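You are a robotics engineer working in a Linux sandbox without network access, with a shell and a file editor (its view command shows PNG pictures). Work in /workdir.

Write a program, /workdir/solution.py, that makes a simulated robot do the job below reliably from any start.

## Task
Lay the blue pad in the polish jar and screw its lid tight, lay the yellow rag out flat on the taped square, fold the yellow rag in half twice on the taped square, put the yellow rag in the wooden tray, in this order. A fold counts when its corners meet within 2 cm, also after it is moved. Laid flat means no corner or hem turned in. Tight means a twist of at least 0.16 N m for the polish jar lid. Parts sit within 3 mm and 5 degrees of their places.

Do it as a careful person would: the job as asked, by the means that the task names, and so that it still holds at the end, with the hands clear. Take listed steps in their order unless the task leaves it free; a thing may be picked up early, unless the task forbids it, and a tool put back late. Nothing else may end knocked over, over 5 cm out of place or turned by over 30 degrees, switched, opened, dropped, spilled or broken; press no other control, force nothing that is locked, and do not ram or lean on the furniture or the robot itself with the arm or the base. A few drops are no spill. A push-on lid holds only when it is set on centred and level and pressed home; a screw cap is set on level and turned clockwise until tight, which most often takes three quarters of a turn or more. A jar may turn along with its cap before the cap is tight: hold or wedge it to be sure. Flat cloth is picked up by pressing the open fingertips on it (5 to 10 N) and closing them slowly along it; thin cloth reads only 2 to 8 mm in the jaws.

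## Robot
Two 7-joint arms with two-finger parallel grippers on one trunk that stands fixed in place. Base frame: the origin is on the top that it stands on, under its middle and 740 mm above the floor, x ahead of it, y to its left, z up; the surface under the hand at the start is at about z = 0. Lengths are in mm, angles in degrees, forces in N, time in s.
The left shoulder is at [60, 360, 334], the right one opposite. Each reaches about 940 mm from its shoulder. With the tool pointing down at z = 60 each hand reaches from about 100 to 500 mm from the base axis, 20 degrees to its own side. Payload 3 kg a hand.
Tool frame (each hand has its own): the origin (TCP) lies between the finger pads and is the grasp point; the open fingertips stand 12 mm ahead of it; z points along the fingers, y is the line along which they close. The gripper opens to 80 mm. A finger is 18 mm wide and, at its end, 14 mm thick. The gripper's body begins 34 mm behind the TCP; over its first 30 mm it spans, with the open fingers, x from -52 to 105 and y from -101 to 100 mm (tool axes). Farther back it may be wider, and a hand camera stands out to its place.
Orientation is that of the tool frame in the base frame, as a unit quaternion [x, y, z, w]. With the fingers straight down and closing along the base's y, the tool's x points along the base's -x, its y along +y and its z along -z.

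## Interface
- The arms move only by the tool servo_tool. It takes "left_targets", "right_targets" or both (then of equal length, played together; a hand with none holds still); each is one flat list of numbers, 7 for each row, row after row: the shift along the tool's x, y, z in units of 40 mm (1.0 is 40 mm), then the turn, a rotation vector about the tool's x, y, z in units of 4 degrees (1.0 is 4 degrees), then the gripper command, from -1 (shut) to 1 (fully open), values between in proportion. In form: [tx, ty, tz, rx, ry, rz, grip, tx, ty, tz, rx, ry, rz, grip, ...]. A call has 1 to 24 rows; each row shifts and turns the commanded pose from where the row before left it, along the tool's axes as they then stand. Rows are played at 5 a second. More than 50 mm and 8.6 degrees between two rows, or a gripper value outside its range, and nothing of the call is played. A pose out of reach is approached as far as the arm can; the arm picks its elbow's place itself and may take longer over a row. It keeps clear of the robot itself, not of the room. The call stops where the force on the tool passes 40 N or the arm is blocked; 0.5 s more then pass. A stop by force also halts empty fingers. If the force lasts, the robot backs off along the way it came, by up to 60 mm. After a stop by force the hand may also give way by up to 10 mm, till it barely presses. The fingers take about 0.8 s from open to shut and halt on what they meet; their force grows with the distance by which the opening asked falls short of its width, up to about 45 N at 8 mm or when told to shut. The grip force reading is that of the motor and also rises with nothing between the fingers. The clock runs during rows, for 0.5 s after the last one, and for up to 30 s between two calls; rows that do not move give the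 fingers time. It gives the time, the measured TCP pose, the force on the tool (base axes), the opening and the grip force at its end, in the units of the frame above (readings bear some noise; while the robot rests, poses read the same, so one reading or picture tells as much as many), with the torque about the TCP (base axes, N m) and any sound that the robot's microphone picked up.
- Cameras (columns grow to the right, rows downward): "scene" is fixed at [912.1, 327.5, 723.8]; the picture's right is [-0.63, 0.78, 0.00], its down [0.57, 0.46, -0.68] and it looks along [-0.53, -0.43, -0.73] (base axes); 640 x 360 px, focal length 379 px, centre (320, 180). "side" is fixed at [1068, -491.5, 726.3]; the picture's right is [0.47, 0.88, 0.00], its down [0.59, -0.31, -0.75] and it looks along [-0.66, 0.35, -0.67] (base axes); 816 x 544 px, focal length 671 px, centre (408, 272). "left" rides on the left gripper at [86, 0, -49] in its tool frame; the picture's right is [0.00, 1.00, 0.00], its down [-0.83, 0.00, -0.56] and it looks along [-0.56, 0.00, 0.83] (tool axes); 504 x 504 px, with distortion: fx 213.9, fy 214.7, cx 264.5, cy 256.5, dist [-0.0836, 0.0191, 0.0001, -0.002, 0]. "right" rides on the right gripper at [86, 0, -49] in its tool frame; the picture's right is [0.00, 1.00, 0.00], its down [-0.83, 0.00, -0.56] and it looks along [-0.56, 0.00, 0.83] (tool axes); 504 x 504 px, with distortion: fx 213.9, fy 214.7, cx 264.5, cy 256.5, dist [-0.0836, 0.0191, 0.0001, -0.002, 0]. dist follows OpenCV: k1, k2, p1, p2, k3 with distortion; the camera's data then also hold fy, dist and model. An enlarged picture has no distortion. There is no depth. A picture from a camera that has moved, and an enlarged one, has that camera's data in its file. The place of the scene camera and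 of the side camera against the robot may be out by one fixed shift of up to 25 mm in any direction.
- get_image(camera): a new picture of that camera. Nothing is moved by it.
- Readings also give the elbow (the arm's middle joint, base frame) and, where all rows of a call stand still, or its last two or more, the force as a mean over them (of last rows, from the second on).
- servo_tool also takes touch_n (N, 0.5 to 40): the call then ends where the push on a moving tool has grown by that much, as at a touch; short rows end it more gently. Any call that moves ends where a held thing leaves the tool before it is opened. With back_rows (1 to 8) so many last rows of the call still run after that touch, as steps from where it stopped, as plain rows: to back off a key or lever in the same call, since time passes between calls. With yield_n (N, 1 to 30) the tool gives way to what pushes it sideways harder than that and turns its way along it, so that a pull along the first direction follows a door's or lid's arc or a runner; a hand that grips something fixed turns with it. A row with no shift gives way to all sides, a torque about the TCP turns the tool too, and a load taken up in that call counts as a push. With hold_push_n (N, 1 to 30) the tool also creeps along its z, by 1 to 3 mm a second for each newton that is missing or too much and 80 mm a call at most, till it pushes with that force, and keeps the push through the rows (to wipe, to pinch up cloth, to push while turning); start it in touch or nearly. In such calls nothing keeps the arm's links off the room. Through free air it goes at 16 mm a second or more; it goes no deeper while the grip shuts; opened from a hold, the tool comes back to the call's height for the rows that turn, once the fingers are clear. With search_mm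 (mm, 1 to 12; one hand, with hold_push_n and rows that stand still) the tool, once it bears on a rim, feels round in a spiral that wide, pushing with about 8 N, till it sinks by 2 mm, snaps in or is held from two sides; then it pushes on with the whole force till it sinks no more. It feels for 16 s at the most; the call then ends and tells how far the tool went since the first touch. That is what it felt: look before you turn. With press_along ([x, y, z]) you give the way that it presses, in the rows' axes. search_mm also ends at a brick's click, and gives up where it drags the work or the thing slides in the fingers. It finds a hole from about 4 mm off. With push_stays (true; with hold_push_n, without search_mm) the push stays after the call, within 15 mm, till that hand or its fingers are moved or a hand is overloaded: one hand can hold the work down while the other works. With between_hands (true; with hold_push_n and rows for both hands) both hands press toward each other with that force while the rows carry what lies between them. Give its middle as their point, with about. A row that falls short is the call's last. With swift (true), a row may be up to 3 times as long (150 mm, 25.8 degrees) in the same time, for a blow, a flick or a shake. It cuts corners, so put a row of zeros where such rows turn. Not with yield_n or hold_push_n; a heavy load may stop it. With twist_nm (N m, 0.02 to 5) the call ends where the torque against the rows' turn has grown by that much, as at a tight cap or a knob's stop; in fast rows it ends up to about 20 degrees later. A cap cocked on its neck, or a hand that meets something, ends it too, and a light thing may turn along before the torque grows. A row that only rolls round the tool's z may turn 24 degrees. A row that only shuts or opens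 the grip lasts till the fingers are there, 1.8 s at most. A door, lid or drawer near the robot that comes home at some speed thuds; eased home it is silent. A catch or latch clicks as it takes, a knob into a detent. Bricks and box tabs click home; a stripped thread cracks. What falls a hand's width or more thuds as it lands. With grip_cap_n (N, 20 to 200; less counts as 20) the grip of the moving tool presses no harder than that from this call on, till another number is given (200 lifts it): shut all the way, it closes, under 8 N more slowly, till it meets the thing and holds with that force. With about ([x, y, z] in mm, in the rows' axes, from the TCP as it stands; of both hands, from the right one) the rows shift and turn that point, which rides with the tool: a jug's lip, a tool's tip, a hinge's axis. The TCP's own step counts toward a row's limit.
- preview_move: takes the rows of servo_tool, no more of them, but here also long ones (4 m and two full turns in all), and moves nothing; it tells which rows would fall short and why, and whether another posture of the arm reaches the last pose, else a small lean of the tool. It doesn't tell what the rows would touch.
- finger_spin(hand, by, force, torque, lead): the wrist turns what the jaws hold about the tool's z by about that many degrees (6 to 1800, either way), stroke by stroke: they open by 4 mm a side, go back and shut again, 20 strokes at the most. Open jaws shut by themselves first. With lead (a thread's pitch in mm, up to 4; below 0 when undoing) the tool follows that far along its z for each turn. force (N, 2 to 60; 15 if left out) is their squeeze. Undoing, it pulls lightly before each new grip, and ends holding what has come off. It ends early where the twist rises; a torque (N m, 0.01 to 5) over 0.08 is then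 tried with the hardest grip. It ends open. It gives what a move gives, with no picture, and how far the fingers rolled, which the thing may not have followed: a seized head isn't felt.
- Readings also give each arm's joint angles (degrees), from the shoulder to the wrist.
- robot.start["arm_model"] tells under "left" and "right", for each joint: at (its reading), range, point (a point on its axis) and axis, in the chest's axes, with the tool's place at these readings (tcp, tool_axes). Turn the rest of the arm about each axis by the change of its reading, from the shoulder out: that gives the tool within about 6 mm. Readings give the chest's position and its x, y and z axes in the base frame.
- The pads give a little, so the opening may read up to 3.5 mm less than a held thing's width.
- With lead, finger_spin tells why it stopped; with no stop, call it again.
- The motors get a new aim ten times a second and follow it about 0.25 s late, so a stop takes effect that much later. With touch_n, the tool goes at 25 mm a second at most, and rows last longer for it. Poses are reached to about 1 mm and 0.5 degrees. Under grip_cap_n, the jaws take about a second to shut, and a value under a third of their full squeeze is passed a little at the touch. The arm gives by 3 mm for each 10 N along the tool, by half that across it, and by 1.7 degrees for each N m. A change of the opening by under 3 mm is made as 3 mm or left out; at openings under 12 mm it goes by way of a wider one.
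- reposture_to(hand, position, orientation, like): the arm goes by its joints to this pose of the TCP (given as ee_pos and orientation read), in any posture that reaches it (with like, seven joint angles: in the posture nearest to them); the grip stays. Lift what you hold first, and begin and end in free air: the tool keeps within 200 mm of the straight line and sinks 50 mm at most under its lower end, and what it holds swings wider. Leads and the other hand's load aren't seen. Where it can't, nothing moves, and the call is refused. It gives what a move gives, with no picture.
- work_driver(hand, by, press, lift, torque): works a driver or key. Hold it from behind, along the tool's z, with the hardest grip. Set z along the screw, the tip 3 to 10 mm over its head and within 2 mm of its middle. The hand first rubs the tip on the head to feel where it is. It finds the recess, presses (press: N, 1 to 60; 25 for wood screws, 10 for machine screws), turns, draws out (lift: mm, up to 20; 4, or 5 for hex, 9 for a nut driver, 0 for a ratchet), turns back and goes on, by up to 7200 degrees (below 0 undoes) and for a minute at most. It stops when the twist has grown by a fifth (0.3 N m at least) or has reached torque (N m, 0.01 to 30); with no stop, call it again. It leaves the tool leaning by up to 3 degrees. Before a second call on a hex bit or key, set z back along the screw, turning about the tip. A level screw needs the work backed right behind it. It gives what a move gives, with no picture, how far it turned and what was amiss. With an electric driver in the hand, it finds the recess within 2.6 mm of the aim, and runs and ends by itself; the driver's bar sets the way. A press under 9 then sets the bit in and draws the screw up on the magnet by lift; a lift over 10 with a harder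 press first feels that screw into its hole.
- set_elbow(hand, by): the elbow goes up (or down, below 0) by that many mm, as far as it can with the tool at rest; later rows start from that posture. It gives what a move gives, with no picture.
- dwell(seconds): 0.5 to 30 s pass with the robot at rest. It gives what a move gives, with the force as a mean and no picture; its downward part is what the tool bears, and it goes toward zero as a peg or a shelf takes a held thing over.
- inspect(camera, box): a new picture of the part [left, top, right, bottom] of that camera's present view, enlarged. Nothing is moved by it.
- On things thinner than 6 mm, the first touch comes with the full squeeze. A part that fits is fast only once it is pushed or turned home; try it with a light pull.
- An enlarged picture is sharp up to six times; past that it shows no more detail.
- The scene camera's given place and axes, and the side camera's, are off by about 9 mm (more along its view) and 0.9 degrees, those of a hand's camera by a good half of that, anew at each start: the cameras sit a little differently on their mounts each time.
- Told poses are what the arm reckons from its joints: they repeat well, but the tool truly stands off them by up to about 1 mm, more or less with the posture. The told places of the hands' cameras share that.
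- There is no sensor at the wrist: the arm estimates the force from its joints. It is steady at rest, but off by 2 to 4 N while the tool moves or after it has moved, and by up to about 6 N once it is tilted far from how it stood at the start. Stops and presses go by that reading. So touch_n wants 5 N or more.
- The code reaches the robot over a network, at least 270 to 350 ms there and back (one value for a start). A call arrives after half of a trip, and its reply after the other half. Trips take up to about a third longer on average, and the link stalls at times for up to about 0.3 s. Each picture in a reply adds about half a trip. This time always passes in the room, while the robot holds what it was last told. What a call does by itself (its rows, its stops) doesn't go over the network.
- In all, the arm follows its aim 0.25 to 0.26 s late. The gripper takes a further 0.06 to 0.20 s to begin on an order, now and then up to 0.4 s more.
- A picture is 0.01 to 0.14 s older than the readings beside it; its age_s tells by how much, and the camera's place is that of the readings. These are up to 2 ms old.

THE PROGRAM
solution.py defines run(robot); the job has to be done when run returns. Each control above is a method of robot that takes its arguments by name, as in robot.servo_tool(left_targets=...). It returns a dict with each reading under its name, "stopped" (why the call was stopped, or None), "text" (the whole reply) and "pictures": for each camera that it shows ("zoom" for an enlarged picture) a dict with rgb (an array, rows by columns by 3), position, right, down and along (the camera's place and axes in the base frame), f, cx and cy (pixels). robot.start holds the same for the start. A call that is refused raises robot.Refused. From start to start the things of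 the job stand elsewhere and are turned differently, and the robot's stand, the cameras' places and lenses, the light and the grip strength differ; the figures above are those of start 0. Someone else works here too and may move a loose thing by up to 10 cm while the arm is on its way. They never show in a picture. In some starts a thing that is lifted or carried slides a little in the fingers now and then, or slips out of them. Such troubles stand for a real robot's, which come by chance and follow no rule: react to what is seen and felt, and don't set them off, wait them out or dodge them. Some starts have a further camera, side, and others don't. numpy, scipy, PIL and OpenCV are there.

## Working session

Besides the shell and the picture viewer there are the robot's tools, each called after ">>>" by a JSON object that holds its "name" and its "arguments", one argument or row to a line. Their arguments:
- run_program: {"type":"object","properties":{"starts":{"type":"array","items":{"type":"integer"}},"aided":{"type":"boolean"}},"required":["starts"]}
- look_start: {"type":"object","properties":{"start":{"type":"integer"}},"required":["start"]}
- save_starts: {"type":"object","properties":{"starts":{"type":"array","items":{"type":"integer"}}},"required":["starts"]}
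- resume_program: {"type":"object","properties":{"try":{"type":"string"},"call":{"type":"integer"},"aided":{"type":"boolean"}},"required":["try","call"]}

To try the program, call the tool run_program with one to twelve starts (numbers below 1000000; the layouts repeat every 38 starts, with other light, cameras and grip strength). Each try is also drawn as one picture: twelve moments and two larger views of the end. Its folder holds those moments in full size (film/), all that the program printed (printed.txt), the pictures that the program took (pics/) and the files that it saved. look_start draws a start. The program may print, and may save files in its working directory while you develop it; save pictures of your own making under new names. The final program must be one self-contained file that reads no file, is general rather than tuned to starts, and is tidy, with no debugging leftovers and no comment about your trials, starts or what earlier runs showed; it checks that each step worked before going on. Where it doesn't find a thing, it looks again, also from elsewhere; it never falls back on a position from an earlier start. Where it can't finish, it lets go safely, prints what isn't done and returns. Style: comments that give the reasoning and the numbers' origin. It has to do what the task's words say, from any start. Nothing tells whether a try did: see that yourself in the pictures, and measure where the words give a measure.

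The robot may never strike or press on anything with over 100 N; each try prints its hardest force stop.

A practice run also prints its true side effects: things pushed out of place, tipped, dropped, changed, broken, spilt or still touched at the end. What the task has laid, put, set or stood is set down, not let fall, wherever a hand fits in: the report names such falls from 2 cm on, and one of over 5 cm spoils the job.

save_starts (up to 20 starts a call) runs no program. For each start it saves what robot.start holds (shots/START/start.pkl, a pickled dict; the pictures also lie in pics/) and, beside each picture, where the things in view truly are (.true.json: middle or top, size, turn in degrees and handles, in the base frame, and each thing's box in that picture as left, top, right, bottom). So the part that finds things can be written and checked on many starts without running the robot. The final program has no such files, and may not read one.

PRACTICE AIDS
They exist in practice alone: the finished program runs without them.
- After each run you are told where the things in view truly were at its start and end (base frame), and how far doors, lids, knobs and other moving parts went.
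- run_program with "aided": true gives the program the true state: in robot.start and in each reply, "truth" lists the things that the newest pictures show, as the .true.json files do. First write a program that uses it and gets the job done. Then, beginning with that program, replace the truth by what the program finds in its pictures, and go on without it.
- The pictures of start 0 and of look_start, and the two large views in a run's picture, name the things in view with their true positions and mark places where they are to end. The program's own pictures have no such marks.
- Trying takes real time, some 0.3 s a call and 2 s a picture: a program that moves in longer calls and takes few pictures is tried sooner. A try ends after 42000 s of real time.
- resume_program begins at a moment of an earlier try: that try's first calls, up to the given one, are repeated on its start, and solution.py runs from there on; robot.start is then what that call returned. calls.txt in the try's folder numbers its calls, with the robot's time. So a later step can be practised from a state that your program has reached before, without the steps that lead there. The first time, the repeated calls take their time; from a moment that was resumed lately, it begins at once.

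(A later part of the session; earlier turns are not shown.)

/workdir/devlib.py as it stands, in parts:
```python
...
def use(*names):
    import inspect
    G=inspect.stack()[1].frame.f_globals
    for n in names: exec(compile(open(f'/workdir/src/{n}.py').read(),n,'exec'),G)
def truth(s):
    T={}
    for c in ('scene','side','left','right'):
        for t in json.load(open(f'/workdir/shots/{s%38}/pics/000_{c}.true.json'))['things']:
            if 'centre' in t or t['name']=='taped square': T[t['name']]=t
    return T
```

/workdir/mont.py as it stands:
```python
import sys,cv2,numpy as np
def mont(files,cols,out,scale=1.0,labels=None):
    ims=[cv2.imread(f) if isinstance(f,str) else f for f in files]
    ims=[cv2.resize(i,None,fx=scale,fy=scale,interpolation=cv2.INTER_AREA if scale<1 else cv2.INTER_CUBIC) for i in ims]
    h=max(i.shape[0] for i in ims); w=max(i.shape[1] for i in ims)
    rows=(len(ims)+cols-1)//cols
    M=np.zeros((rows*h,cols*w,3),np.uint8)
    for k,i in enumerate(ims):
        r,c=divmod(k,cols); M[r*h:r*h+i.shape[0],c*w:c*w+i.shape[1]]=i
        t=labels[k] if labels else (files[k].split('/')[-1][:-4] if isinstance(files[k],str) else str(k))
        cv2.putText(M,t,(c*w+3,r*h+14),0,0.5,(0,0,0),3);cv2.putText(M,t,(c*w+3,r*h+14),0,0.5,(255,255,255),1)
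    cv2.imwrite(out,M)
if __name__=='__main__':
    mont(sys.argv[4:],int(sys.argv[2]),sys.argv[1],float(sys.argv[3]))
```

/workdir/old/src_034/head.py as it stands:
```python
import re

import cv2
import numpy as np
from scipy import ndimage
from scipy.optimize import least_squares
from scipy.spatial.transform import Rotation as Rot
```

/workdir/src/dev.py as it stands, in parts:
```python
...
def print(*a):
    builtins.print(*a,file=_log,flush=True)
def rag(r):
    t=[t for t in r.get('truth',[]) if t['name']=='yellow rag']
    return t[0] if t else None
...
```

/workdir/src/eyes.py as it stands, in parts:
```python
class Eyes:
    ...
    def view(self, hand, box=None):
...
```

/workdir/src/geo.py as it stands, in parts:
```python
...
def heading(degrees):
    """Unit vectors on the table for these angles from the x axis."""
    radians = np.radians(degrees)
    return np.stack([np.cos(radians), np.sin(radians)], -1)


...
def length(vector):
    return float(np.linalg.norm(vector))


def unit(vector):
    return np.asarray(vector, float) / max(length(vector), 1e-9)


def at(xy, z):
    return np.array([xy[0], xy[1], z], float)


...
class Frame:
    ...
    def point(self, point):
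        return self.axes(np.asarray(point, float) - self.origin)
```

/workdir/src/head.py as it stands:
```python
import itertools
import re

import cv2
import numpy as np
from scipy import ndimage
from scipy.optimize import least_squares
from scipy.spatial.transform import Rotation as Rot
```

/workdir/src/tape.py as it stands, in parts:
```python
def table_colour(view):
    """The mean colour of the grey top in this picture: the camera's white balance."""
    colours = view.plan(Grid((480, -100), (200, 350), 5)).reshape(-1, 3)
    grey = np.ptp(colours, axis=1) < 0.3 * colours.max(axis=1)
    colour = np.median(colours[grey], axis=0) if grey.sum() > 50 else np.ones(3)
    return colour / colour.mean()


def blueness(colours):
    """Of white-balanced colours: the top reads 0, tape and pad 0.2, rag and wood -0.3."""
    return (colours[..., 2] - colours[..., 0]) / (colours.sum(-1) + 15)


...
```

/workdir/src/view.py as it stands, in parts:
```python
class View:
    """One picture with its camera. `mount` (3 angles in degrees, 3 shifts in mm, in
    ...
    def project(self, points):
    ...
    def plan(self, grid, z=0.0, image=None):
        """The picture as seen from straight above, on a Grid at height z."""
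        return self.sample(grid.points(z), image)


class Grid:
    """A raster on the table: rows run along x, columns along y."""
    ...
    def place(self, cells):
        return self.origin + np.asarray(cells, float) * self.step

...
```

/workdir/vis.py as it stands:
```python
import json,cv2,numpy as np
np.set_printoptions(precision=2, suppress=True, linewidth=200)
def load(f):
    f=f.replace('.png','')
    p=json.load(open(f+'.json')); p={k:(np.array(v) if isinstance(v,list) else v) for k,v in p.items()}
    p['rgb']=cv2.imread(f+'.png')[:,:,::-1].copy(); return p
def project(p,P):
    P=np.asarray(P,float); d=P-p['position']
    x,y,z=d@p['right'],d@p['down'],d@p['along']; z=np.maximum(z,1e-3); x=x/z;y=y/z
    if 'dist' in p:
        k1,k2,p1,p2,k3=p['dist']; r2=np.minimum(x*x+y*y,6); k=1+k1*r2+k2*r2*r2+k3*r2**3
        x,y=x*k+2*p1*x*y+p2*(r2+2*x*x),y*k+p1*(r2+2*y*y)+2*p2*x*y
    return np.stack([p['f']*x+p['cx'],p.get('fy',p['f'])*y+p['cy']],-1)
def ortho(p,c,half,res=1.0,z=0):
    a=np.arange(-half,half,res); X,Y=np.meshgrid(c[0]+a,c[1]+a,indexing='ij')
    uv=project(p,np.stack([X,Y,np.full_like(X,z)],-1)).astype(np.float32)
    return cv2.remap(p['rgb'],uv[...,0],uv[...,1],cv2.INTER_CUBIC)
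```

```bash
cd /workdir; cat src/e6.py; cat runs/008_start9/log.txt | tail -22 | cut -c1-190
```

```text
def thing(r,n):
    t=[t for t in r.get('truth',[]) if t['name']==n and 'centre' in t]
    return t[0] if t else None
def tr(g,cam='left'):
    r=g.call('get_image',camera=cam)
    print('  T',[(n[-4:],t['centre'],t['yaw'],t['tilt']) for n in ('polish jar','blue polish pad','polish jar lid') for t in [thing(r,n)] if t]); return r
def txt(g):
    print('   ',[l for l in g.r['text'].split('\n') if not l.startswith(('left_','right_','chest','time','right j'))], g.r['left_moment'], g.r.get('left_mean force'), round(g.yaw('left'),1))
def view(g,P,yaw,pitch,dist):
    R=down(yaw,pitch); cam=np.array([86,0,-49.]); al=np.array([-0.563,0,0.826])
    aim=np.array([-0.563+0.2*0.826,0,0.826+0.2*0.563]); aim/=np.linalg.norm(aim)
    p=np.array(P)-R@(cam+dist*aim)
    g.go(left=(p,yaw,80,pitch)); g.pic('left')
def run(robot):
    g=Rig(robot); s=start_no()
    T={n:np.array(thing(robot.start,n)['centre']) for n in ('polish jar','blue polish pad','polish jar lid')}
    jar,pad,lid=T.values()
    for r,l in ((([470,-200,300],0,80,25),([520,100,300],-20,80,25)),(([480,-220,220],80,80,10),([460,60,220],-90,80,10)),(([430,-260,300],150,80,20),([450,70,300],-160,80,20))):
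        g.go(right=r,left=l); g.pic('left'); g.pic('right')
    g.go(right=([430,-350,250],60,80,0))
    for P in (lid,pad,jar):
        view(g,P+[0,0,10],-90,10,190); 
    for P in (jar,pad,lid):
        view(g,P+[0,0,10],0,10,190)
    V={2:(10,0),6:(20,0),9:(28,0),10:(15,2),14:(20,1),17:(0,0)}
    if s not in V: return
    F,off=V[s]
    g.go(left=(pad+[0,0,80],-60,50)); g.pic('left')
    g.go(left=([*pad[:2],12+11+12],),step=15); g.go(left=(None,None,0),opts=dict(grip_cap_n=20)); g.show('pad')
    g.go(left=([*pad[:2],110],)); g.pic('left')
    g.go(left=([*jar[:2],110],)); g.pic('left')
    g.go(left=([*jar[:2],70],),step=5,opts=dict(touch_n=5)); g.show('rim'); tr(g)
    g.go(left=(g.pos('left')+[0,0,1],None,44)); g.go(left=([*jar[:2],140],)); tr(g)
    g.go(left=(lid+[0,0,80],60,76)); g.pic('left')
    g.go(left=([*lid[:2],12+3+12],),step=15); g.go(left=(None,None,0),opts=dict(grip_cap_n=200)); g.show('lid')
    g.go(left=([*lid[:2],110],)); g.pic('left')
    g.go(left=([jar[0]+off,jar[1],90],75)); g.pic('left')
    g.go(left=([jar[0]+off,jar[1],55],),step=4,opts=dict(touch_n=6)); g.show('on'); tr(g)
    if F==0:
        g.call('finger_spin',hand='left',by=720,force=20,torque=0.25,lead=3); g.show('spin'); txt(g); tr(g)
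    else:
      for k in range(3):
        for j in range(3):
            g.call('servo_tool',left_targets=[0,0,0,0,0,2,-1]*12,hold_push_n=F,twist_nm=0.25); g.show('turn'); txt(g); tr(g)
            if g.r['stopped']: break
        if g.r['stopped']: break
        g.go(left=(None,None,70)); g.go(left=(None,75,70)); g.go(left=(None,None,0)); g.show('regrip')
      g.call('dwell',seconds=0.5); txt(g)
    g.go(left=(None,None,76)); g.go(left=(g.pos('left')+[0,0,80],)); tr(g)
  T [(' jar', [484.0, 136.0, 38.0], 166.0, 0), (' pad', [485.0, 135.0, 53.0], 173.0, 0), (' lid', [483.0, 135.0, 67.0], -96.0, 6)]
turn t=67.9 dt=20.6 | l [485.2, 134.8, 70.8] F[-3.7, 2.5, 28.5] w52.2 g22.1 | r [429.7, -348.9, 250.3] F[-0.3, 0.1, 0.5] w80.0 g0.0 
    ["left joints allow a turn about the tool's z of: [260.0, -160.0]"] [-0.09, 0.0, -0.02] None -21.1
  T [(' jar', [485.0, 135.0, 37.0], 164.0, 0), (' pad', [486.0, 133.0, 53.0], 171.0, 0), (' lid', [485.0, 135.0, 63.0], 169.0, 0)]
turn t=73.7 dt=36.8 | l [485.7, 134.4, 69.5] F[-1.3, 1.3, 28.7] w52.2 g22.7 | r [429.7, -348.9, 250.3] F[-0.3, 0.1, 0.4] w80.0 g0.1 
    ["left joints allow a turn about the tool's z of: [160.0, -250.0]"] [0.0, 0.07, 0.06] None -116.9
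  T [(' jar', [486.0, 135.0, 37.0], 163.0, 0), (' pad', [487.0, 133.0, 53.0], 170.0, 0), (' lid', [486.0, 135.0, 62.0], 73.0, 0)]
turn t=77.6 dt=23.1 | l [485.8, 134.8, 68.4] F[-0.6, 0.5, 26.2] w52.2 g22.2 | r [429.7, -348.9, 250.3] F[-0.3, 0.1, 0.4] w80.0 g0.0 
    ["left joints allow a turn about the tool's z of: [70.0, -350.0]"] [-0.17, 0.08, 0.0] None -212.7
  T [(' jar', [486.0, 135.0, 37.0], 162.0, 0), (' pad', [487.0, 132.0, 53.0], 169.0, 0), (' lid', [486.0, 135.0, 61.0], -22.0, 0)]
regrip t=91.4 dt=6.2 | l [483.6, 136.1, 58.4] F[-1.1, -0.2, 1.6] w53.0 g23.9 | r [429.7, -348.9, 250.1] F[0.0, 0.1, 0.3] w80.0 g0.1 
turn t=94.6 dt=16.9 | l [486.0, 132.7, 52.8] F[-3.3, -3.4, 27.7] w52.8 g23.0 | r [429.7, -348.9, 250.3] F[0.0, 0.1, 0.3] w80.0 g0.0 
    ["left joints allow a turn about the tool's z of: [260.0, -160.0]"] [-0.02, 0.03, 0.05] None -21.6
  T [(' jar', [484.0, 134.0, 37.0], 162.0, 0), (' pad', [482.0, 131.0, 53.0], 171.0, 0), (' lid', [484.0, 134.0, 60.0], -120.0, 0)]
turn t=100.7 dt=28.7 | l [486.6, 134.6, 45.8] F[-0.7, 0.0, 27.4] w51.5 g23.7 | r [429.6, -349.0, 250.3] F[0.1, 0.0, 0.3] w80.0 g0.1 
    ["left joints allow a turn about the tool's z of: [160.0, -250.0]"] [-0.02, -0.27, 0.1] None -117.5
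  T [(' jar', [488.0, 137.0, 37.0], 126.0, 0), (' pad', [485.0, 136.0, 53.0], 135.0, 0), (' lid', [488.0, 137.0, 59.0], 141.0, 0)]
turn t=105.8 dt=25.0 | l [486.6, 133.4, 46.1] F[0.6, 0.4, 2.5] w51.7 g24.2 | r [429.7, -348.9, 250.1] F[-0.1, 0.1, 0.3] w80.0 g0.1 row 11 (left hand): the torque grew by the amount asked; th
    ["left joints allow a turn about the tool's z of: [90.0, -330.0]", 'stopped in row 11 (left hand): the torque grew by the amount asked; the commanded pose is now the measured one'] [-0.0
  T [(' jar', [489.0, 133.0, 38.0], 49.0, 0), (' pad', [488.0, 135.0, 53.0], 58.0, 0), (' lid', [489.0, 133.0, 60.0], 64.0, 0)]
    [] [-0.02, 0.09, 0.0] [0.14, 0.13, 2.13] -194.5
  T [(' jar', [463.0, 50.0, 26.0], -10.0, 89), (' pad', [458.0, 33.0, 24.0], 161.0, 89), (' lid', [456.0, 29.0, 26.0], 160.0, 89)]
```

```bash
cd /workdir; sed -n 1,76p src/core0.py; tail -8 runs/008_start9/calls.txt;  tail -8 runs/008_start10/calls.txt
```

```text
import time, pickle, os
import numpy as np, cv2
from scipy.spatial.transform import Rotation as Rot
np.set_printoptions(precision=2, suppress=True, linewidth=200)
HANDS = ("left", "right")
DOWN = np.diag([-1.0, 1.0, -1.0])
def rz(d): return Rot.from_euler("z", d, degrees=True).as_matrix()
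def rot(axis, d):
    a=np.asarray(axis,float); return Rot.from_rotvec(a/np.linalg.norm(a)*d, degrees=True).as_matrix()
def down(yaw=0.0, pitch=0.0): return rz(yaw) @ rot([0,1,0],pitch) @ DOWN
class Rig:
    def __init__(s, robot):
        s.robot=robot; s.r=robot.start
        s.grip={h: float(np.clip(s.r[h+"_width"]/40-1,-1,1)) if s.r[h+"_width"]>15 else -1.0 for h in HANDS}
        s.n=0
    def pos(s,h): return np.array(s.r[h+"_ee_pos"],float)
    def R(s,h): return Rot.from_quat(s.r[h+"_orientation"]).as_matrix()
    def call(s,name,**k):
        t=time.time(); r=getattr(s.robot,name)(**k)
        if 'left_ee_pos' in r: s.r=r
        s.dt=time.time()-t
        return r
    def play(s, paths, **k):
        # paths: hand -> list of (p,R,grip)
        n=max(len(v) for v in paths.values())
        paths={h:list(v)+[v[-1]]*(n-len(v)) for h,v in paths.items()}
        prev={h:(s.pos(h),s.R(h)) for h in paths}
        for i in range(0,n,24):
            a={}
            for h,v in paths.items():
                rows=[]; p0,R0=prev[h]
                for p,R,g in v[i:i+24]:
                    rows+=list(R0.T@(p-p0)/40)+list(Rot.from_matrix(R0.T@R).as_rotvec(degrees=True)/4)+[g]
                    p0,R0=p,R; s.grip[h]=g
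                prev[h]=(p0,R0); a[h+"_targets"]=[float(x) for x in rows]
            r=s.call("servo_tool",**a,**k)
            short=[l for l in r['text'].split('\n') if 'out of reach' in l]
            if short: print('SHORT',[l[:5]+l[55:] for l in short])
            if r["stopped"] or short: break
        return r
    def move(s, step=45, turn=8, hold=0, opts={}, **goals):
        # goals: hand=(p,R,width) any None
        G={}; n=1
        for h,g in goals.items():
            g=tuple(g)+(None,)*(3-len(g))
            p=s.pos(h) if g[0] is None else np.array(g[0],float); R=s.R(h) if g[1] is None else g[1]
            rv=Rot.from_matrix(s.R(h).T@R).as_rotvec(degrees=True)
            n=max(n,int(np.ceil(np.linalg.norm(p-s.pos(h))/step)),int(np.ceil(np.linalg.norm(rv)/turn)))
            if len(g)>3: rv=np.array([0,0,-g[3]],float); n=max(n,int(np.ceil(abs(g[3])/turn)))
            G[h]=(p,rv,s.grip[h] if g[2] is None else g[2]/40-1)
        paths={h:[(s.pos(h)+(p-s.pos(h))*t,s.R(h)@Rot.from_rotvec(rv*t,degrees=True).as_matrix(),g) for t in list(np.arange(1,n+1)/n)+[1]*hold] for h,(p,rv,g) in G.items()}
        return s.play(paths,**opts)
    def show(s,tag=''):
        r=s.r
        print(f"{tag} t={r['time']} dt={s.dt:.1f}", *[f"| {h[0]} {r[h+'_ee_pos']} F{r[h+'_force']} w{r[h+'_width']} g{r[h+'_finger_force']}" for h in HANDS], (r.get('stopped') or '')[11:75])
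    def pic(s,c):
        r=s.call("get_image",camera=c); p=r["pictures"][c]
        return p

    def yaw(s,h):
        R=s.R(h); y=np.degrees(np.arctan2(-R[0,1],R[1,1]))
        mid=-100 if h=='left' else 52
        return (y-mid+180)%360-180+mid
    def go(s, step=45, turn=8, hold=0, opts={}, **goals):
        # goals: hand=(p,yaw,width[,pitch]); yaw is taken in the hand's own range
        G={}; n=1
        for h,g in goals.items():
            g=tuple(g)+(None,)*(4-len(g))
            p=s.pos(h) if g[0] is None else np.array(g[0],float)
            y0=s.yaw(h); mid=-100 if h=='left' else 52
            y1=y0 if g[1] is None else (g[1]-mid+180)%360-180+mid
            T0=Rot.from_matrix(down(y0).T@s.R(h)).as_rotvec(degrees=True); T1=Rot.from_matrix(down(0).T@down(0,g[3] or 0)).as_rotvec(degrees=True)
            n=max(n,int(np.ceil(np.linalg.norm(p-s.pos(h))/step)),int(np.ceil(np.hypot(y1-y0,np.linalg.norm(T1-T0))/turn)))
            G[h]=(p,y0,y1,T0,T1,s.grip[h] if g[2] is None else g[2]/40-1)
        paths={h:[(s.pos(h)+(p-s.pos(h))*t,down(y0+(y1-y0)*t)@Rot.from_rotvec(T0+(T1-T0)*t,degrees=True).as_matrix(),g) for t in list(np.arange(1,n+1)/n)+[1]*hold] for h,(p,y0,y1,T0,T1,g) in G.items()}
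        return s.play(paths,**opts)
58 100.7 s servo_tool
59 101.1 s get_image
60 105.8 s servo_tool
61 106.3 s get_image
62 107.9 s dwell
63 109.5 s servo_tool
64 111.0 s servo_tool
65 111.5 s get_image
44 58.0 s servo_tool
45 58.4 s get_image
46 62.2 s servo_tool
47 62.5 s get_image
48 64.0 s dwell
49 66.3 s servo_tool
50 67.6 s servo_tool
51 67.9 s get_image
```

View /workdir/runs/008_start9/film.png

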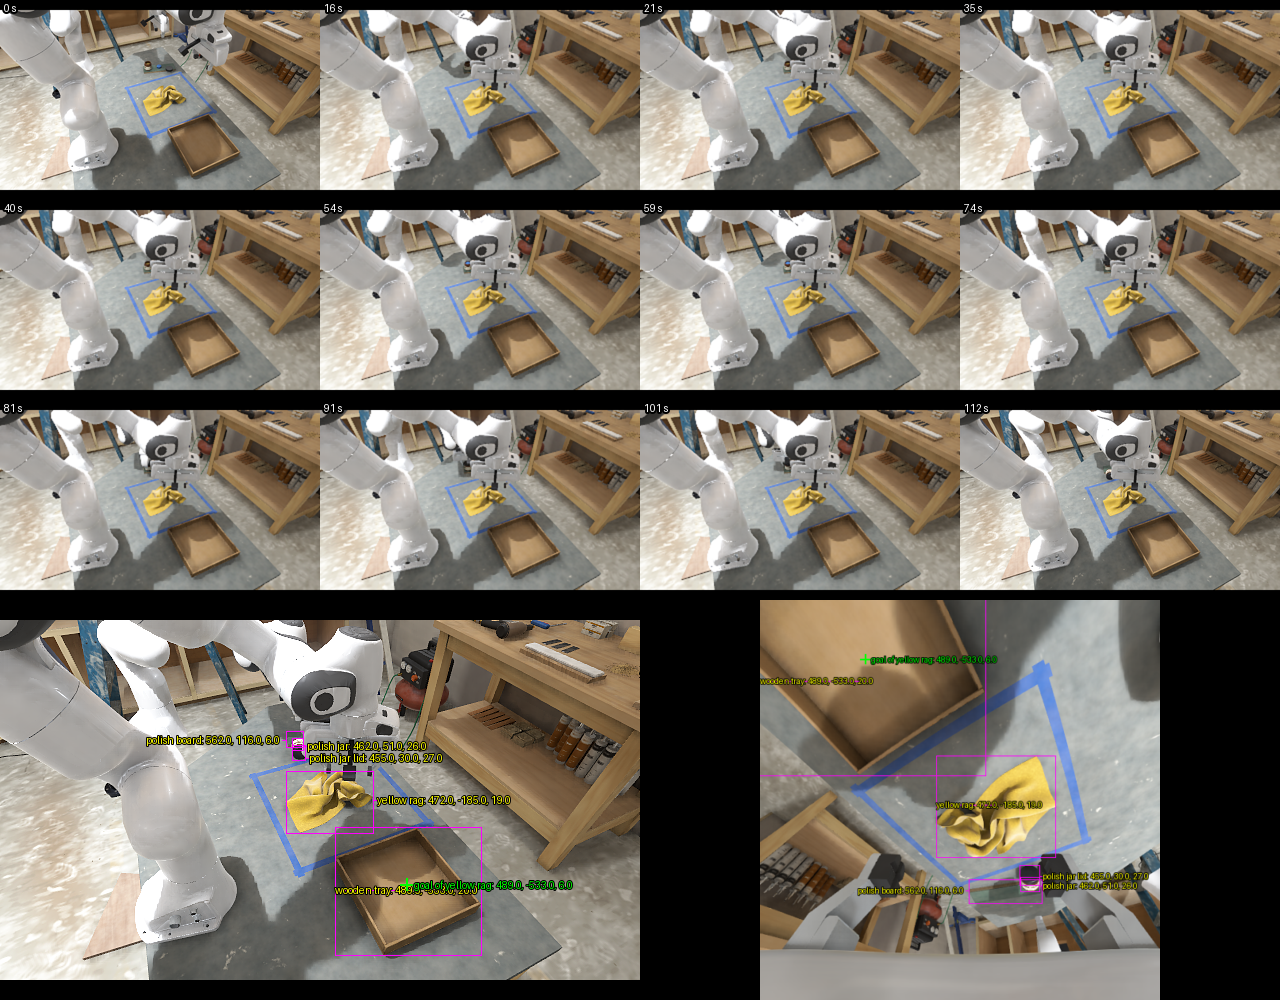

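```bash
cd /workdir; cat devlib.py | head -40; cat runs/033_start0/pics/006_zoom.json | head -c 700; echo; ls runs/008_start14/ runs/005_start0/pics 2>/dev/null| head -30; ls -d runs/*/pics | sed 's/_start.*//' | sort | uniq -c; python - <<'E'
import json
for s in range(38):
    T={t['name']:t for t in json.load(open(f'shots/{s}/pics/000_scene.true.json'))['things'] if 'centre' in t}
    print(s,*[(n[-3:],[int(x) for x in T[n]['centre']],T[n]['tilt']) for n in ('polish jar','blue polish pad','polish jar lid') if n in T])
E
```

```text
import glob,json,cv2,pickle,numpy as np,sys,time
from scipy.spatial.transform import Rotation as Rot
from scipy.optimize import least_squares
from scipy import ndimage
from vis import load
from mont import mont
np.set_printoptions(precision=2, suppress=True, linewidth=200)
def use(*names):
    import inspect
    G=inspect.stack()[1].frame.f_globals
    for n in names: exec(compile(open(f'/workdir/src/{n}.py').read(),n,'exec'),G)
def truth(s):
    T={}
    for c in ('scene','side','left','right'):
        for t in json.load(open(f'/workdir/shots/{s%38}/pics/000_{c}.true.json'))['things']:
            if 'centre' in t or t['name']=='taped square': T[t['name']]=t
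    return T
{"position": [467.5, 274.1, 160.3], "right": [1.0, 0.0024, 0.0015], "down": [0.0013, -0.8275, 0.5617], "along": [0.0025, -0.5617, -0.8275], "f": 670.9, "cx": 257.6, "cy": 242.1, "age_s": 0.115}
runs/008_start14/:
calls.txt
film.png
log.txt
printed.txt
solution.py
     12 runs/032
     12 runs/033
     12 runs/034
     12 runs/035
0 ('jar', [467, 188, 38], 0) ('pad', [542, 163, 20], 0) ('lid', [649, 168, 16], 20)
1 ('jar', [427, 193, 38], 0) ('pad', [635, 179, 15], 31) ('lid', [605, 108, 15], 18)
2 ('jar', [461, 175, 38], 0) ('pad', [541, 166, 20], 0) ('lid', [622, 178, 19], 0)
3 ('jar', [451, 167, 38], 0) ('pad', [530, 159, 20], 0) ('lid', [632, 188, 16], 20)
4 ('jar', [424, 187, 38], 0) ('pad', [504, 177, 20], 0) ('lid', [605, 199, 17], 23)
5 ('jar', [460, 180, 38], 0) ('pad', [537, 157, 20], 0) ('lid', [650, 158, 15], 19)
6 ('jar', [465, 148, 38], 0) ('pad', [541, 171, 20], 0) ('lid', [646, 196, 19], 0)
7 ('jar', [433, 179, 38], 0) ('pad', [513, 178, 20], 0) ('lid', [633, 178, 18], 24)
8 ('jar', [427, 191, 38], 0) ('pad', [506, 181, 20], 0) ('lid', [618, 124, 14], 15)
9 ('jar', [483, 136, 38], 0) ('pad', [561, 116, 20], 0) ('lid', [617, 62, 19], 0)
10 ('jar', [503, 168, 38], 0) ('pad', [583, 175, 20], 0) ('lid', [662, 182, 19], 0)
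11 ('jar', [447, 170, 38], 0) ('pad', [527, 161, 20], 0) ('lid', [599, 118, 19], 0)
12 ('jar', [427, 194, 38], 0) ('pad', [505, 175, 20], 0) ('lid', [603, 127, 17], 23)
13 ('jar', [629, 94, 33], 21) ('pad', [534, 183, 20], 0) ('lid', [662, 181, 14], 16)
14 ('jar', [446, 176, 38], 0) ('pad', [526, 166, 20], 0) ('lid', [610, 171, 19], 0)
15 ('jar', [438, 193, 38], 0) ('pad', [518, 190, 20], 0) ('lid', [641, 180, 16], 21)
16 ('jar', [477, 158, 38], 0) ('pad', [635, 120, 20], 0) ('lid', [662, 192, 15], 18)
17 ('jar', [470, 143, 38], 0) ('pad', [547, 165, 20], 0) ('lid', [624, 187, 19], 0)
18 ('jar', [482, 151, 38], 0) ('pad', [562, 148, 20], 0) ('lid', [651, 192, 17], 22)
19 ('jar', [482, 174, 38], 0) ('pad', [562, 169, 20], 0) ('lid', [662, 123, 15], 19)
20 ('jar', [425, 186, 38], 0) ('pad', [504, 174, 20], 0) ('lid', [625, 175, 16], 21)
21 ('jar', [443, 187, 38], 0) ('pad', [522, 172, 20], 0) ('lid', [641, 181, 15], 18)
22 ('jar', [458, 165, 38], 0) ('pad', [538, 161, 20], 0) ('lid', [608, 135, 19], 0)
23 ('jar', [458, 177, 38], 0) ('pad', [538, 170, 20], 0) ('lid', [641, 178, 19], 0)
24 ('jar', [444, 184, 38], 0) ('pad', [523, 170, 20], 0) ('lid', [629, 195, 15], 19)
25 ('jar', [471, 166, 38], 0) ('pad', [550, 160, 20], 0) ('lid', [648, 122, 17], 23)
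26 ('jar', [460, 150, 38], 0) ('pad', [606, 103, 17], 37) ('lid', [646, 195, 15], 17)
27 ('jar', [482, 161, 38], 0) ('pad', [562, 156, 20], 0) ('lid', [663, 136, 19], 0)
28 ('jar', [453, 180, 38], 0) ('pad', [531, 161, 20], 0) ('lid', [629, 163, 19], 0)
29 ('jar', [435, 179, 38], 0) ('pad', [514, 164, 20], 0) ('lid', [619, 161, 19], 0)
30 ('jar', [448, 160, 38], 0) ('pad', [528, 153, 20], 0) ('lid', [609, 125, 19], 0)
31 ('jar', [462, 161, 38], 0) ('pad', [542, 159, 20], 0) ('lid', [655, 151, 19], 0)
32 ('jar', [495, 133, 38], 0) ('pad', [575, 128, 20], 0) ('lid', [652, 77, 17], 22)
33 ('jar', [455, 160, 38], 0) ('pad', [535, 152, 20], 0) ('lid', [610, 159, 19], 0)
34 ('jar', [465, 153, 38], 0) ('pad', [641, 123, 20], 0) ('lid', [662, 200, 14], 15)
35 ('jar', [468, 154, 38], 0) ('pad', [548, 147, 20], 0) ('lid', [652, 112, 17], 22)
36 ('jar', [444, 168, 38], 0) ('pad', [523, 158, 20], 0) ('lid', [644, 131, 17], 22)
37 ('jar', [485, 113, 38], 0) ('pad', [565, 108, 20], 0) ('lid', [665, 104, 19], 0)
```

```bash
cd /workdir; cat vis.py | head -20; cat mont.py; python - <<'E'
from PIL import Image
import glob
ims=[]
for s,k in ((2,0),(2,2),(13,0),(4,2)):
    f=sorted(glob.glob(f'runs/033_start{s}/pics/*_zoom.png'))[k]
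    im=Image.open(f).convert('RGB').crop((70,50,440,420)).resize((700,700),Image.BICUBIC).point(lambda v:255*(v/255)**0.7); ims.append(im)
W=Image.new('RGB',(1400,1400))
for i,im in enumerate(ims): W.paste(im,(i%2*700,i//2*700))
W.save('/tmp/a.png')
E
```

```text
import json,cv2,numpy as np
np.set_printoptions(precision=2, suppress=True, linewidth=200)
def load(f):
    f=f.replace('.png','')
    p=json.load(open(f+'.json')); p={k:(np.array(v) if isinstance(v,list) else v) for k,v in p.items()}
    p['rgb']=cv2.imread(f+'.png')[:,:,::-1].copy(); return p
def project(p,P):
    P=np.asarray(P,float); d=P-p['position']
    x,y,z=d@p['right'],d@p['down'],d@p['along']; z=np.maximum(z,1e-3); x=x/z;y=y/z
    if 'dist' in p:
        k1,k2,p1,p2,k3=p['dist']; r2=np.minimum(x*x+y*y,6); k=1+k1*r2+k2*r2*r2+k3*r2**3
        x,y=x*k+2*p1*x*y+p2*(r2+2*x*x),y*k+p1*(r2+2*y*y)+2*p2*x*y
    return np.stack([p['f']*x+p['cx'],p.get('fy',p['f'])*y+p['cy']],-1)
def ortho(p,c,half,res=1.0,z=0):
    a=np.arange(-half,half,res); X,Y=np.meshgrid(c[0]+a,c[1]+a,indexing='ij')
    uv=project(p,np.stack([X,Y,np.full_like(X,z)],-1)).astype(np.float32)
    return cv2.remap(p['rgb'],uv[...,0],uv[...,1],cv2.INTER_CUBIC)
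import sys,cv2,numpy as np
def mont(files,cols,out,scale=1.0,labels=None):
    ims=[cv2.imread(f) if isinstance(f,str) else f for f in files]
    ims=[cv2.resize(i,None,fx=scale,fy=scale,interpolation=cv2.INTER_AREA if scale<1 else cv2.INTER_CUBIC) for i in ims]
    h=max(i.shape[0] for i in ims); w=max(i.shape[1] for i in ims)
    rows=(len(ims)+cols-1)//cols
    M=np.zeros((rows*h,cols*w,3),np.uint8)
    for k,i in enumerate(ims):
        r,c=divmod(k,cols); M[r*h:r*h+i.shape[0],c*w:c*w+i.shape[1]]=i
        t=labels[k] if labels else (files[k].split('/')[-1][:-4] if isinstance(files[k],str) else str(k))
        cv2.putText(M,t,(c*w+3,r*h+14),0,0.5,(0,0,0),3);cv2.putText(M,t,(c*w+3,r*h+14),0,0.5,(255,255,255),1)
    cv2.imwrite(out,M)
if __name__=='__main__':
    mont(sys.argv[4:],int(sys.argv[2]),sys.argv[1],float(sys.argv[3]))
```

View /tmp/a.png

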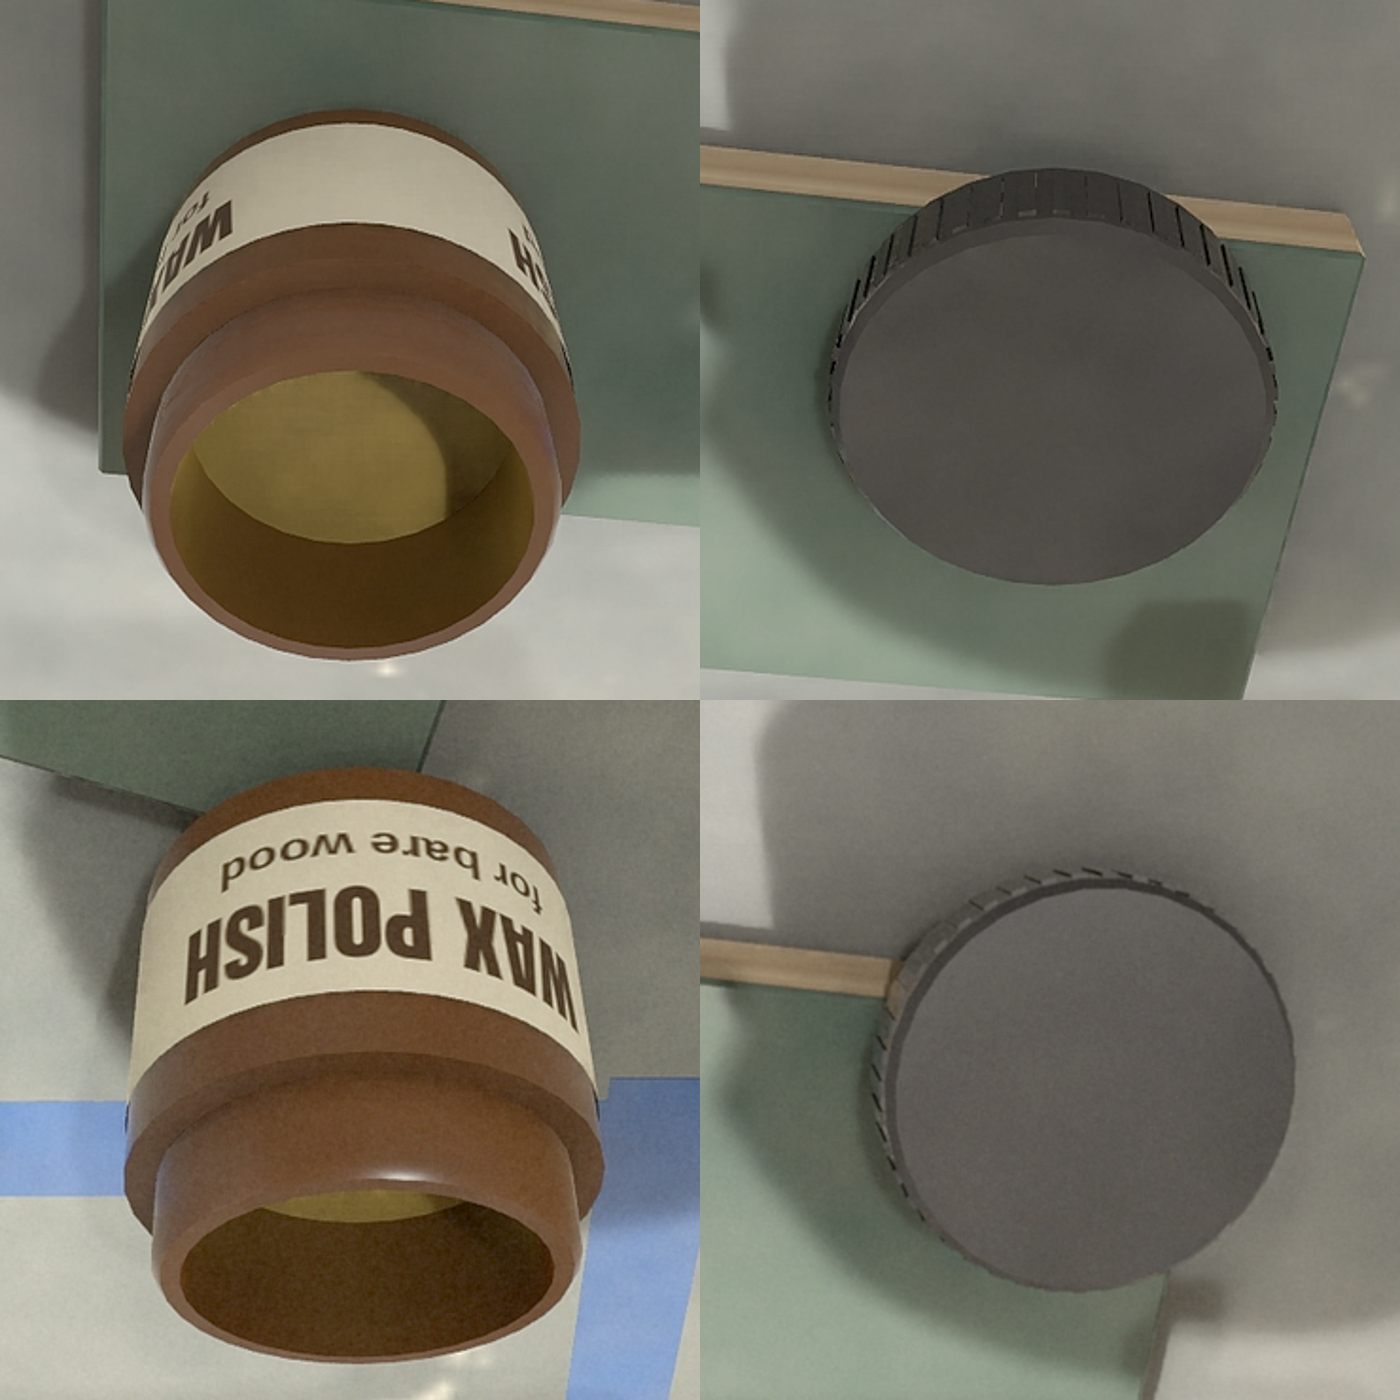

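```bash
cd /workdir; cat > src/round.py <<'E'
def redness(colours):
    """1 for the jar's brown, which is redder than the wood, the wax and the rag."""
    red, green, _ = np.moveaxis(colours, -1, 0)
    return np.clip(((red - green) / (colours.sum(-1) + 15) - 0.05) / 0.08, 0, 1)


def darkness(colours):
    """1 for the lid's black. The board in shadow is as dark, but green."""
    red, green, blue = np.moveaxis(colours, -1, 0)
    total = colours.sum(-1) + 15
    dark = np.clip(np.log(0.75 * np.percentile(total, 70) / total) / 0.5, 0, 1) * (total > 15)
    return dark * np.clip(1.5 - (np.abs(green - red) + np.abs(green - blue)) / total / 0.08, 0, 1)


def padness(colours):
    return np.clip((blueness(colours) - 0.05) / 0.12, 0, 1)


# A round thing: its radius and height, how to tell its colour, the band (radii) in which that
# colour shows from above, and the circles that show as edges. A circle is (radius, height,
# side); it shows on the camera's side (1), on the far side (-1) or all round (0).
Kind = namedtuple("Kind", "name radius height colour band circles")
JAR = Kind("jar", 26, 51, redness, (19, 24),
           ((19.5, 51, 0), (22.3, 49.5, -1), (26, 32.5, 1), (26, 5.5, 1), (26, 0.5, 1)))
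LID = Kind("lid", 27, 14, darkness, (0, 25), ((26.5, 12.7, -1), (25, 14, 1), (26.5, 0, 1)))
PAD = Kind("pad", 17, 16, padness, (0, 16), ((16.7, 14.5, -1), (15.3, 16, 1), (16.7, 0.5, 1)))


def spots(view, kind, grid, z):
    """Likely places of a thing in a picture from above, best first, as (score, place)."""
    like = kind.colour(view.plan(grid, z)).astype(np.float32)
    reach = int((kind.radius + 14) / grid.step)
    radii = np.hypot(*np.indices((2 * reach + 1,) * 2) - reach) * grid.step
    inside = (radii >= kind.band[0]) & (radii <= kind.band[1])
    outside = (radii > kind.radius + 5) & (radii < kind.radius + 13)
    score = cv2.filter2D(like, -1, (inside / inside.sum() - outside / outside.sum()).astype(np.float32))
    peaks = np.argwhere((score == ndimage.maximum_filter(score, reach)) & (score > 0.25))
    return sorted(((float(score[tuple(p)]), at(grid.place(p), z)) for p in peaks), key=lambda s: -s[0])


class Edges:
    """Colour edges of a picture at several blurs, as a tensor that gives their strength
    across any direction. The logarithm makes them the same in light and in shadow."""

    BLURS = (12, 6, 3, 1.5)

    def __init__(self, view):
        self.view, self.tensors = view, {}
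        log = np.log(view.rgb + 12)
        log += 1.5 * (log - log.mean(axis=-1, keepdims=True))  # shadows have no hue edge
        for blur in self.BLURS:
            soft = cv2.GaussianBlur(log, (0, 0), blur) * blur
            y, x = np.gradient(soft, axis=(0, 1))
            self.tensors[blur] = np.dstack([(x * x).sum(-1), (x * y).sum(-1), (y * y).sum(-1)])

    def support(self, circles, poses, blur):
        """For each pose (middle of the top, lean in x and y), how well its circles lie on
        edges, from 0 to 1."""
        axis = np.column_stack([poses[:, 3:], np.ones(len(poses))])
        axis /= np.linalg.norm(axis, axis=1, keepdims=True)
        side = np.cross(axis, self.view.pos - poses[:, :3])
        side /= np.linalg.norm(side, axis=1, keepdims=True)
        toward = np.cross(side, axis)
        strengths = []
        for radius, depth, part in circles:
            ring = heading(np.linspace(*{1: (-72, 72, 20), -1: (80, 280, 28), 0: (0, 351, 40)}[part]))
            pixels = self.view.project((poses[:, :3] - depth * axis)[:, None] + radius * (
                ring[:, :1] * toward[:, None] + ring[:, 1:] * side[:, None])).astype(np.float32)
            x, y = np.moveaxis(np.gradient(pixels, axis=1), -1, 0)
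            xx, xy, yy = np.moveaxis(cv2.remap(self.tensors[blur], pixels[..., 0], pixels[..., 1],
                                               cv2.INTER_LINEAR), -1, 0)
            strengths.append(np.sqrt(np.maximum(xx * y * y - 2 * xy * x * y + yy * x * x, 0) / (x * x + y * y)))
        strengths = np.concatenate(strengths, axis=1)
        return (strengths / (strengths + 0.1)).mean(axis=1)


class Thing:
    """Where a round thing is, fitted to the edges in one or more pictures by a random
    search that narrows as the blur is taken off."""

    def __init__(self, kind, views, top, lean=(0, 0), spread=(4, 4, 4, 0.3, 0.3)):
        circles = [(radius, kind.height - height, part) for radius, height, part in kind.circles]
        edges = [Edges(view) for view in views]
        random = np.random.default_rng(0)
        mean, covariance = np.r_[top, lean], np.diag(np.square(spread))
        for blur in np.repeat(Edges.BLURS, 5):
            poses = random.multivariate_normal(mean, covariance, 600)
            best = poses[np.argsort(-sum(e.support(circles, poses, blur) for e in edges))[:50]]
            covariance = 0.25 * covariance + (best - mean).T @ (best - mean) / len(best)
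            mean = best.mean(axis=0)
        self.kind, self.top, self.lean = kind, mean[:3], mean[3:]
        self.axis = unit([*self.lean, 1])
        self.tilt = float(np.degrees(np.arccos(self.axis[2])))
        self.fit = min(float(e.support(circles, mean[None], blur)[0]) for e in edges)
E
sed -i 's/^import re$/import re\nfrom collections import namedtuple/' src/head.py
cat > t_jar.py <<'E'
from devlib import *
use('head','const','geo','view','tape','round')
S=[0,1,2,3,4,5,6,7,8,10,13,14]
names={'jar':'polish jar','pad':'blue polish pad','lid':'polish jar lid'}
def draw(V,t,circles=None):
    im=(255*(V.rgb.clip(0,255)/255)**.7).astype('u1')[:,:,::-1].copy(); a=t.axis; s=unit(np.cross(a,V.pos-t.top)); w=np.cross(s,a)
    for r,h,p in circles or t.kind.circles:
        g=heading(np.linspace(*{1:(-72,72,20),-1:(80,280,28),0:(0,351,40)}[p]))
        for q in V.project(t.top-(t.kind.height-h)*a+r*(g[:,:1]*w+g[:,1:]*s)): cv2.circle(im,(int(q[0]*8),int(q[1]*8)),10,(0,0,255),-1,cv2.LINE_AA,3)
    return im
if __name__=='__main__':
  ims=[]
  for s in S:
    T=truth(s); O=View(load(f'runs/033_start{s}/pics/002_left.png')); wh=table_colour(O).astype('f4'); O.rgb/=wh
    Z=sorted(glob.glob(f'runs/033_start{s}/pics/*_zoom.png'))
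    for k,f in zip((JAR,PAD,LID),Z):
        c=np.array(T[names[k.name]]['centre']); sp=spots(O,k,Grid((540,150),(200,180),1.5),12+k.height)
        V=View(load(f)); V.rgb/=wh; t0=time.time(); t=Thing(k,[V],sp[0][1])
        print(s,k.name,'spots',[(round(a,2),int(length(p[:2]-c[:2]))) for a,p in sp[:3]],'fit %.2f'%t.fit,t.top-t.axis*k.height/2-c,'tilt %.1f'%t.tilt,T[names[k.name]]['tilt'],'%.1fs'%(time.time()-t0))
        ims.append(draw(V,t)[60:444,60:444])
  mont(ims[:18],6,'/tmp/a.png',.7); mont(ims[18:],6,'/tmp/b.png',.7)
E
python t_jar.py
```

```text
0 jar spots [(0.53, 2), (0.34, 218)] fit 0.79 [0.33 2.62 0.25] tilt 0.3 0 0.3s
0 pad spots [(1.0, 3), (1.0, 2), (0.67, 154)] fit 0.75 [0.34 6.58 8.26] tilt 34.5 0 0.2s
0 lid spots [(0.84, 8), (0.54, 177), (0.43, 169)] fit 0.57 [1.12 5.31 2.39] tilt 32.2 20 0.2s
1 jar spots [(0.7, 7), (0.26, 222)] fit 0.79 [ 2.09 10.37 10.21] tilt 0.7 0 0.3s
1 pad spots [(1.0, 7), (0.68, 120), (0.49, 150)] fit 0.74 [ 0.87 13.8  15.13] tilt 31.1 31 0.2s
1 lid spots [(0.94, 7), (0.59, 233), (0.42, 131)] fit 0.54 [ 5.46  4.69 -5.89] tilt 28.4 18 0.2s
2 jar spots [(0.43, 5)] fit 0.81 [ 0.9  -3.72 -5.14] tilt 0.5 0 0.3s
2 pad spots [(1.0, 2), (0.77, 151), (0.43, 103)] fit 0.77 [-0.1  0.9  2.6] tilt 34.8 0 0.2s
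2 lid spots [(0.78, 4), (0.63, 178), (0.5, 133)] fit 0.61 [ 0.49 -4.45 -9.8 ] tilt 31.0 0 0.2s
3 jar spots [(0.39, 7), (0.32, 197)] fit 0.79 [5.4  4.36 9.  ] tilt 0.6 0 0.3s
3 pad spots [(1.0, 6), (1.0, 4), (1.0, 6)] fit 0.75 [ 4.89  7.2  15.82] tilt 36.7 0 0.2s
3 lid spots [(0.88, 4), (0.55, 181), (0.46, 150)] fit 0.58 [ 6.24  5.12 11.28] tilt 34.2 20 0.2s
4 jar spots [(0.43, 7)] fit 0.80 [  5.8   -6.06 -12.16] tilt 0.7 0 0.3s
4 pad spots [(1.0, 3), (0.67, 179), (0.5, 256)] fit 0.76 [ 4.03 -1.41 -3.46] tilt 33.9 0 0.2s
4 lid spots [(0.91, 8), (0.61, 172), (0.47, 265)] fit 0.62 [  5.66  -5.64 -11.73] tilt 31.9 23 0.2s
5 jar spots [(0.4, 5)] fit 0.63 [  7.57 -10.17  -6.28] tilt 46.4 0 0.2s
5 pad spots [(1.0, 8), (0.66, 139), (0.48, 210)] fit 0.77 [ 5.8  -1.64 -4.38] tilt 34.0 0 0.2s
5 lid spots [(0.87, 14), (0.62, 117), (0.38, 152)] fit 0.66 [  6.39  -5.6  -14.5 ] tilt 29.3 19 0.2s
6 jar spots [(0.3, 178), (0.25, 6)] fit 0.56 [  1.61 -97.54 -76.05] tilt 41.6 0 0.3s
6 pad spots [(1.0, 6), (1.0, 4), (1.0, 4)] fit 0.76 [-2.96  5.32 11.47] tilt 35.5 0 0.2s
6 lid spots [(0.74, 6), (0.47, 198), (0.38, 108)] fit 0.63 [-3.22 -0.2  -0.56] tilt 30.2 0 0.2s
7 jar spots [(0.51, 0), (0.34, 210)] fit 0.80 [ 1.41  2.08 -0.06] tilt 0.7 0 0.3s
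7 pad spots [(1.0, 5), (1.0, 3), (0.75, 182)] fit 0.76 [0.51 6.76 7.05] tilt 34.5 0 0.2s
7 lid spots [(0.84, 9), (0.64, 186), (0.54, 162)] fit 0.50 [-0.98  2.46 -5.23] tilt 23.3 24 0.2s
8 jar spots [(0.44, 6), (0.34, 223)] fit 0.79 [-3.27  0.09 -0.96] tilt 0.5 0 0.3s
8 pad spots [(1.0, 2), (0.67, 194), (0.44, 141)] fit 0.75 [-3.6   4.59  6.93] tilt 34.7 0 0.2s
8 lid spots [(0.96, 3), (0.48, 160), (0.47, 129)] fit 0.44 [-2.48 -1.55 -4.44] tilt 30.2 15 0.2s
10 jar spots [(0.66, 2), (0.35, 202)] fit 0.79 [0.52 0.69 3.7 ] tilt 0.6 0 0.3s
10 pad spots [(1.0, 1), (1.0, 1), (1.0, 1)] fit 0.76 [-0.46  4.55 10.55] tilt 36.1 0 0.2s
10 lid spots [(0.58, 2), (0.52, 175), (0.43, 153)] fit 0.61 [ 1.15 -0.27 -0.3 ] tilt 30.2 0 0.2s
13 jar spots [(0.93, 7), (0.35, 210)] fit 0.83 [1.66 1.79 3.19] tilt 20.4 21 0.3s
13 pad spots [(1.0, 2), (1.0, 2), (1.0, 1)] fit 0.76 [ 1.01  6.26 10.4 ] tilt 34.7 0 0.2s
13 lid spots [(0.75, 7), (0.51, 153), (0.48, 173)] fit 0.62 [ 1.25  2.5  -1.62] tilt 28.5 16 0.2s
14 jar spots [(0.43, 4), (0.34, 206)] fit 0.79 [2.8  2.32 6.49] tilt 0.1 0 0.3s
14 pad spots [(1.0, 2), (1.0, 3), (1.0, 3)] fit 0.75 [ 1.11  5.55 13.12] tilt 36.3 0 0.2s
14 lid spots [(0.77, 3), (0.68, 175), (0.58, 177)] fit 0.57 [2.94 1.4  0.94] tilt 30.1 0 0.2s
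```

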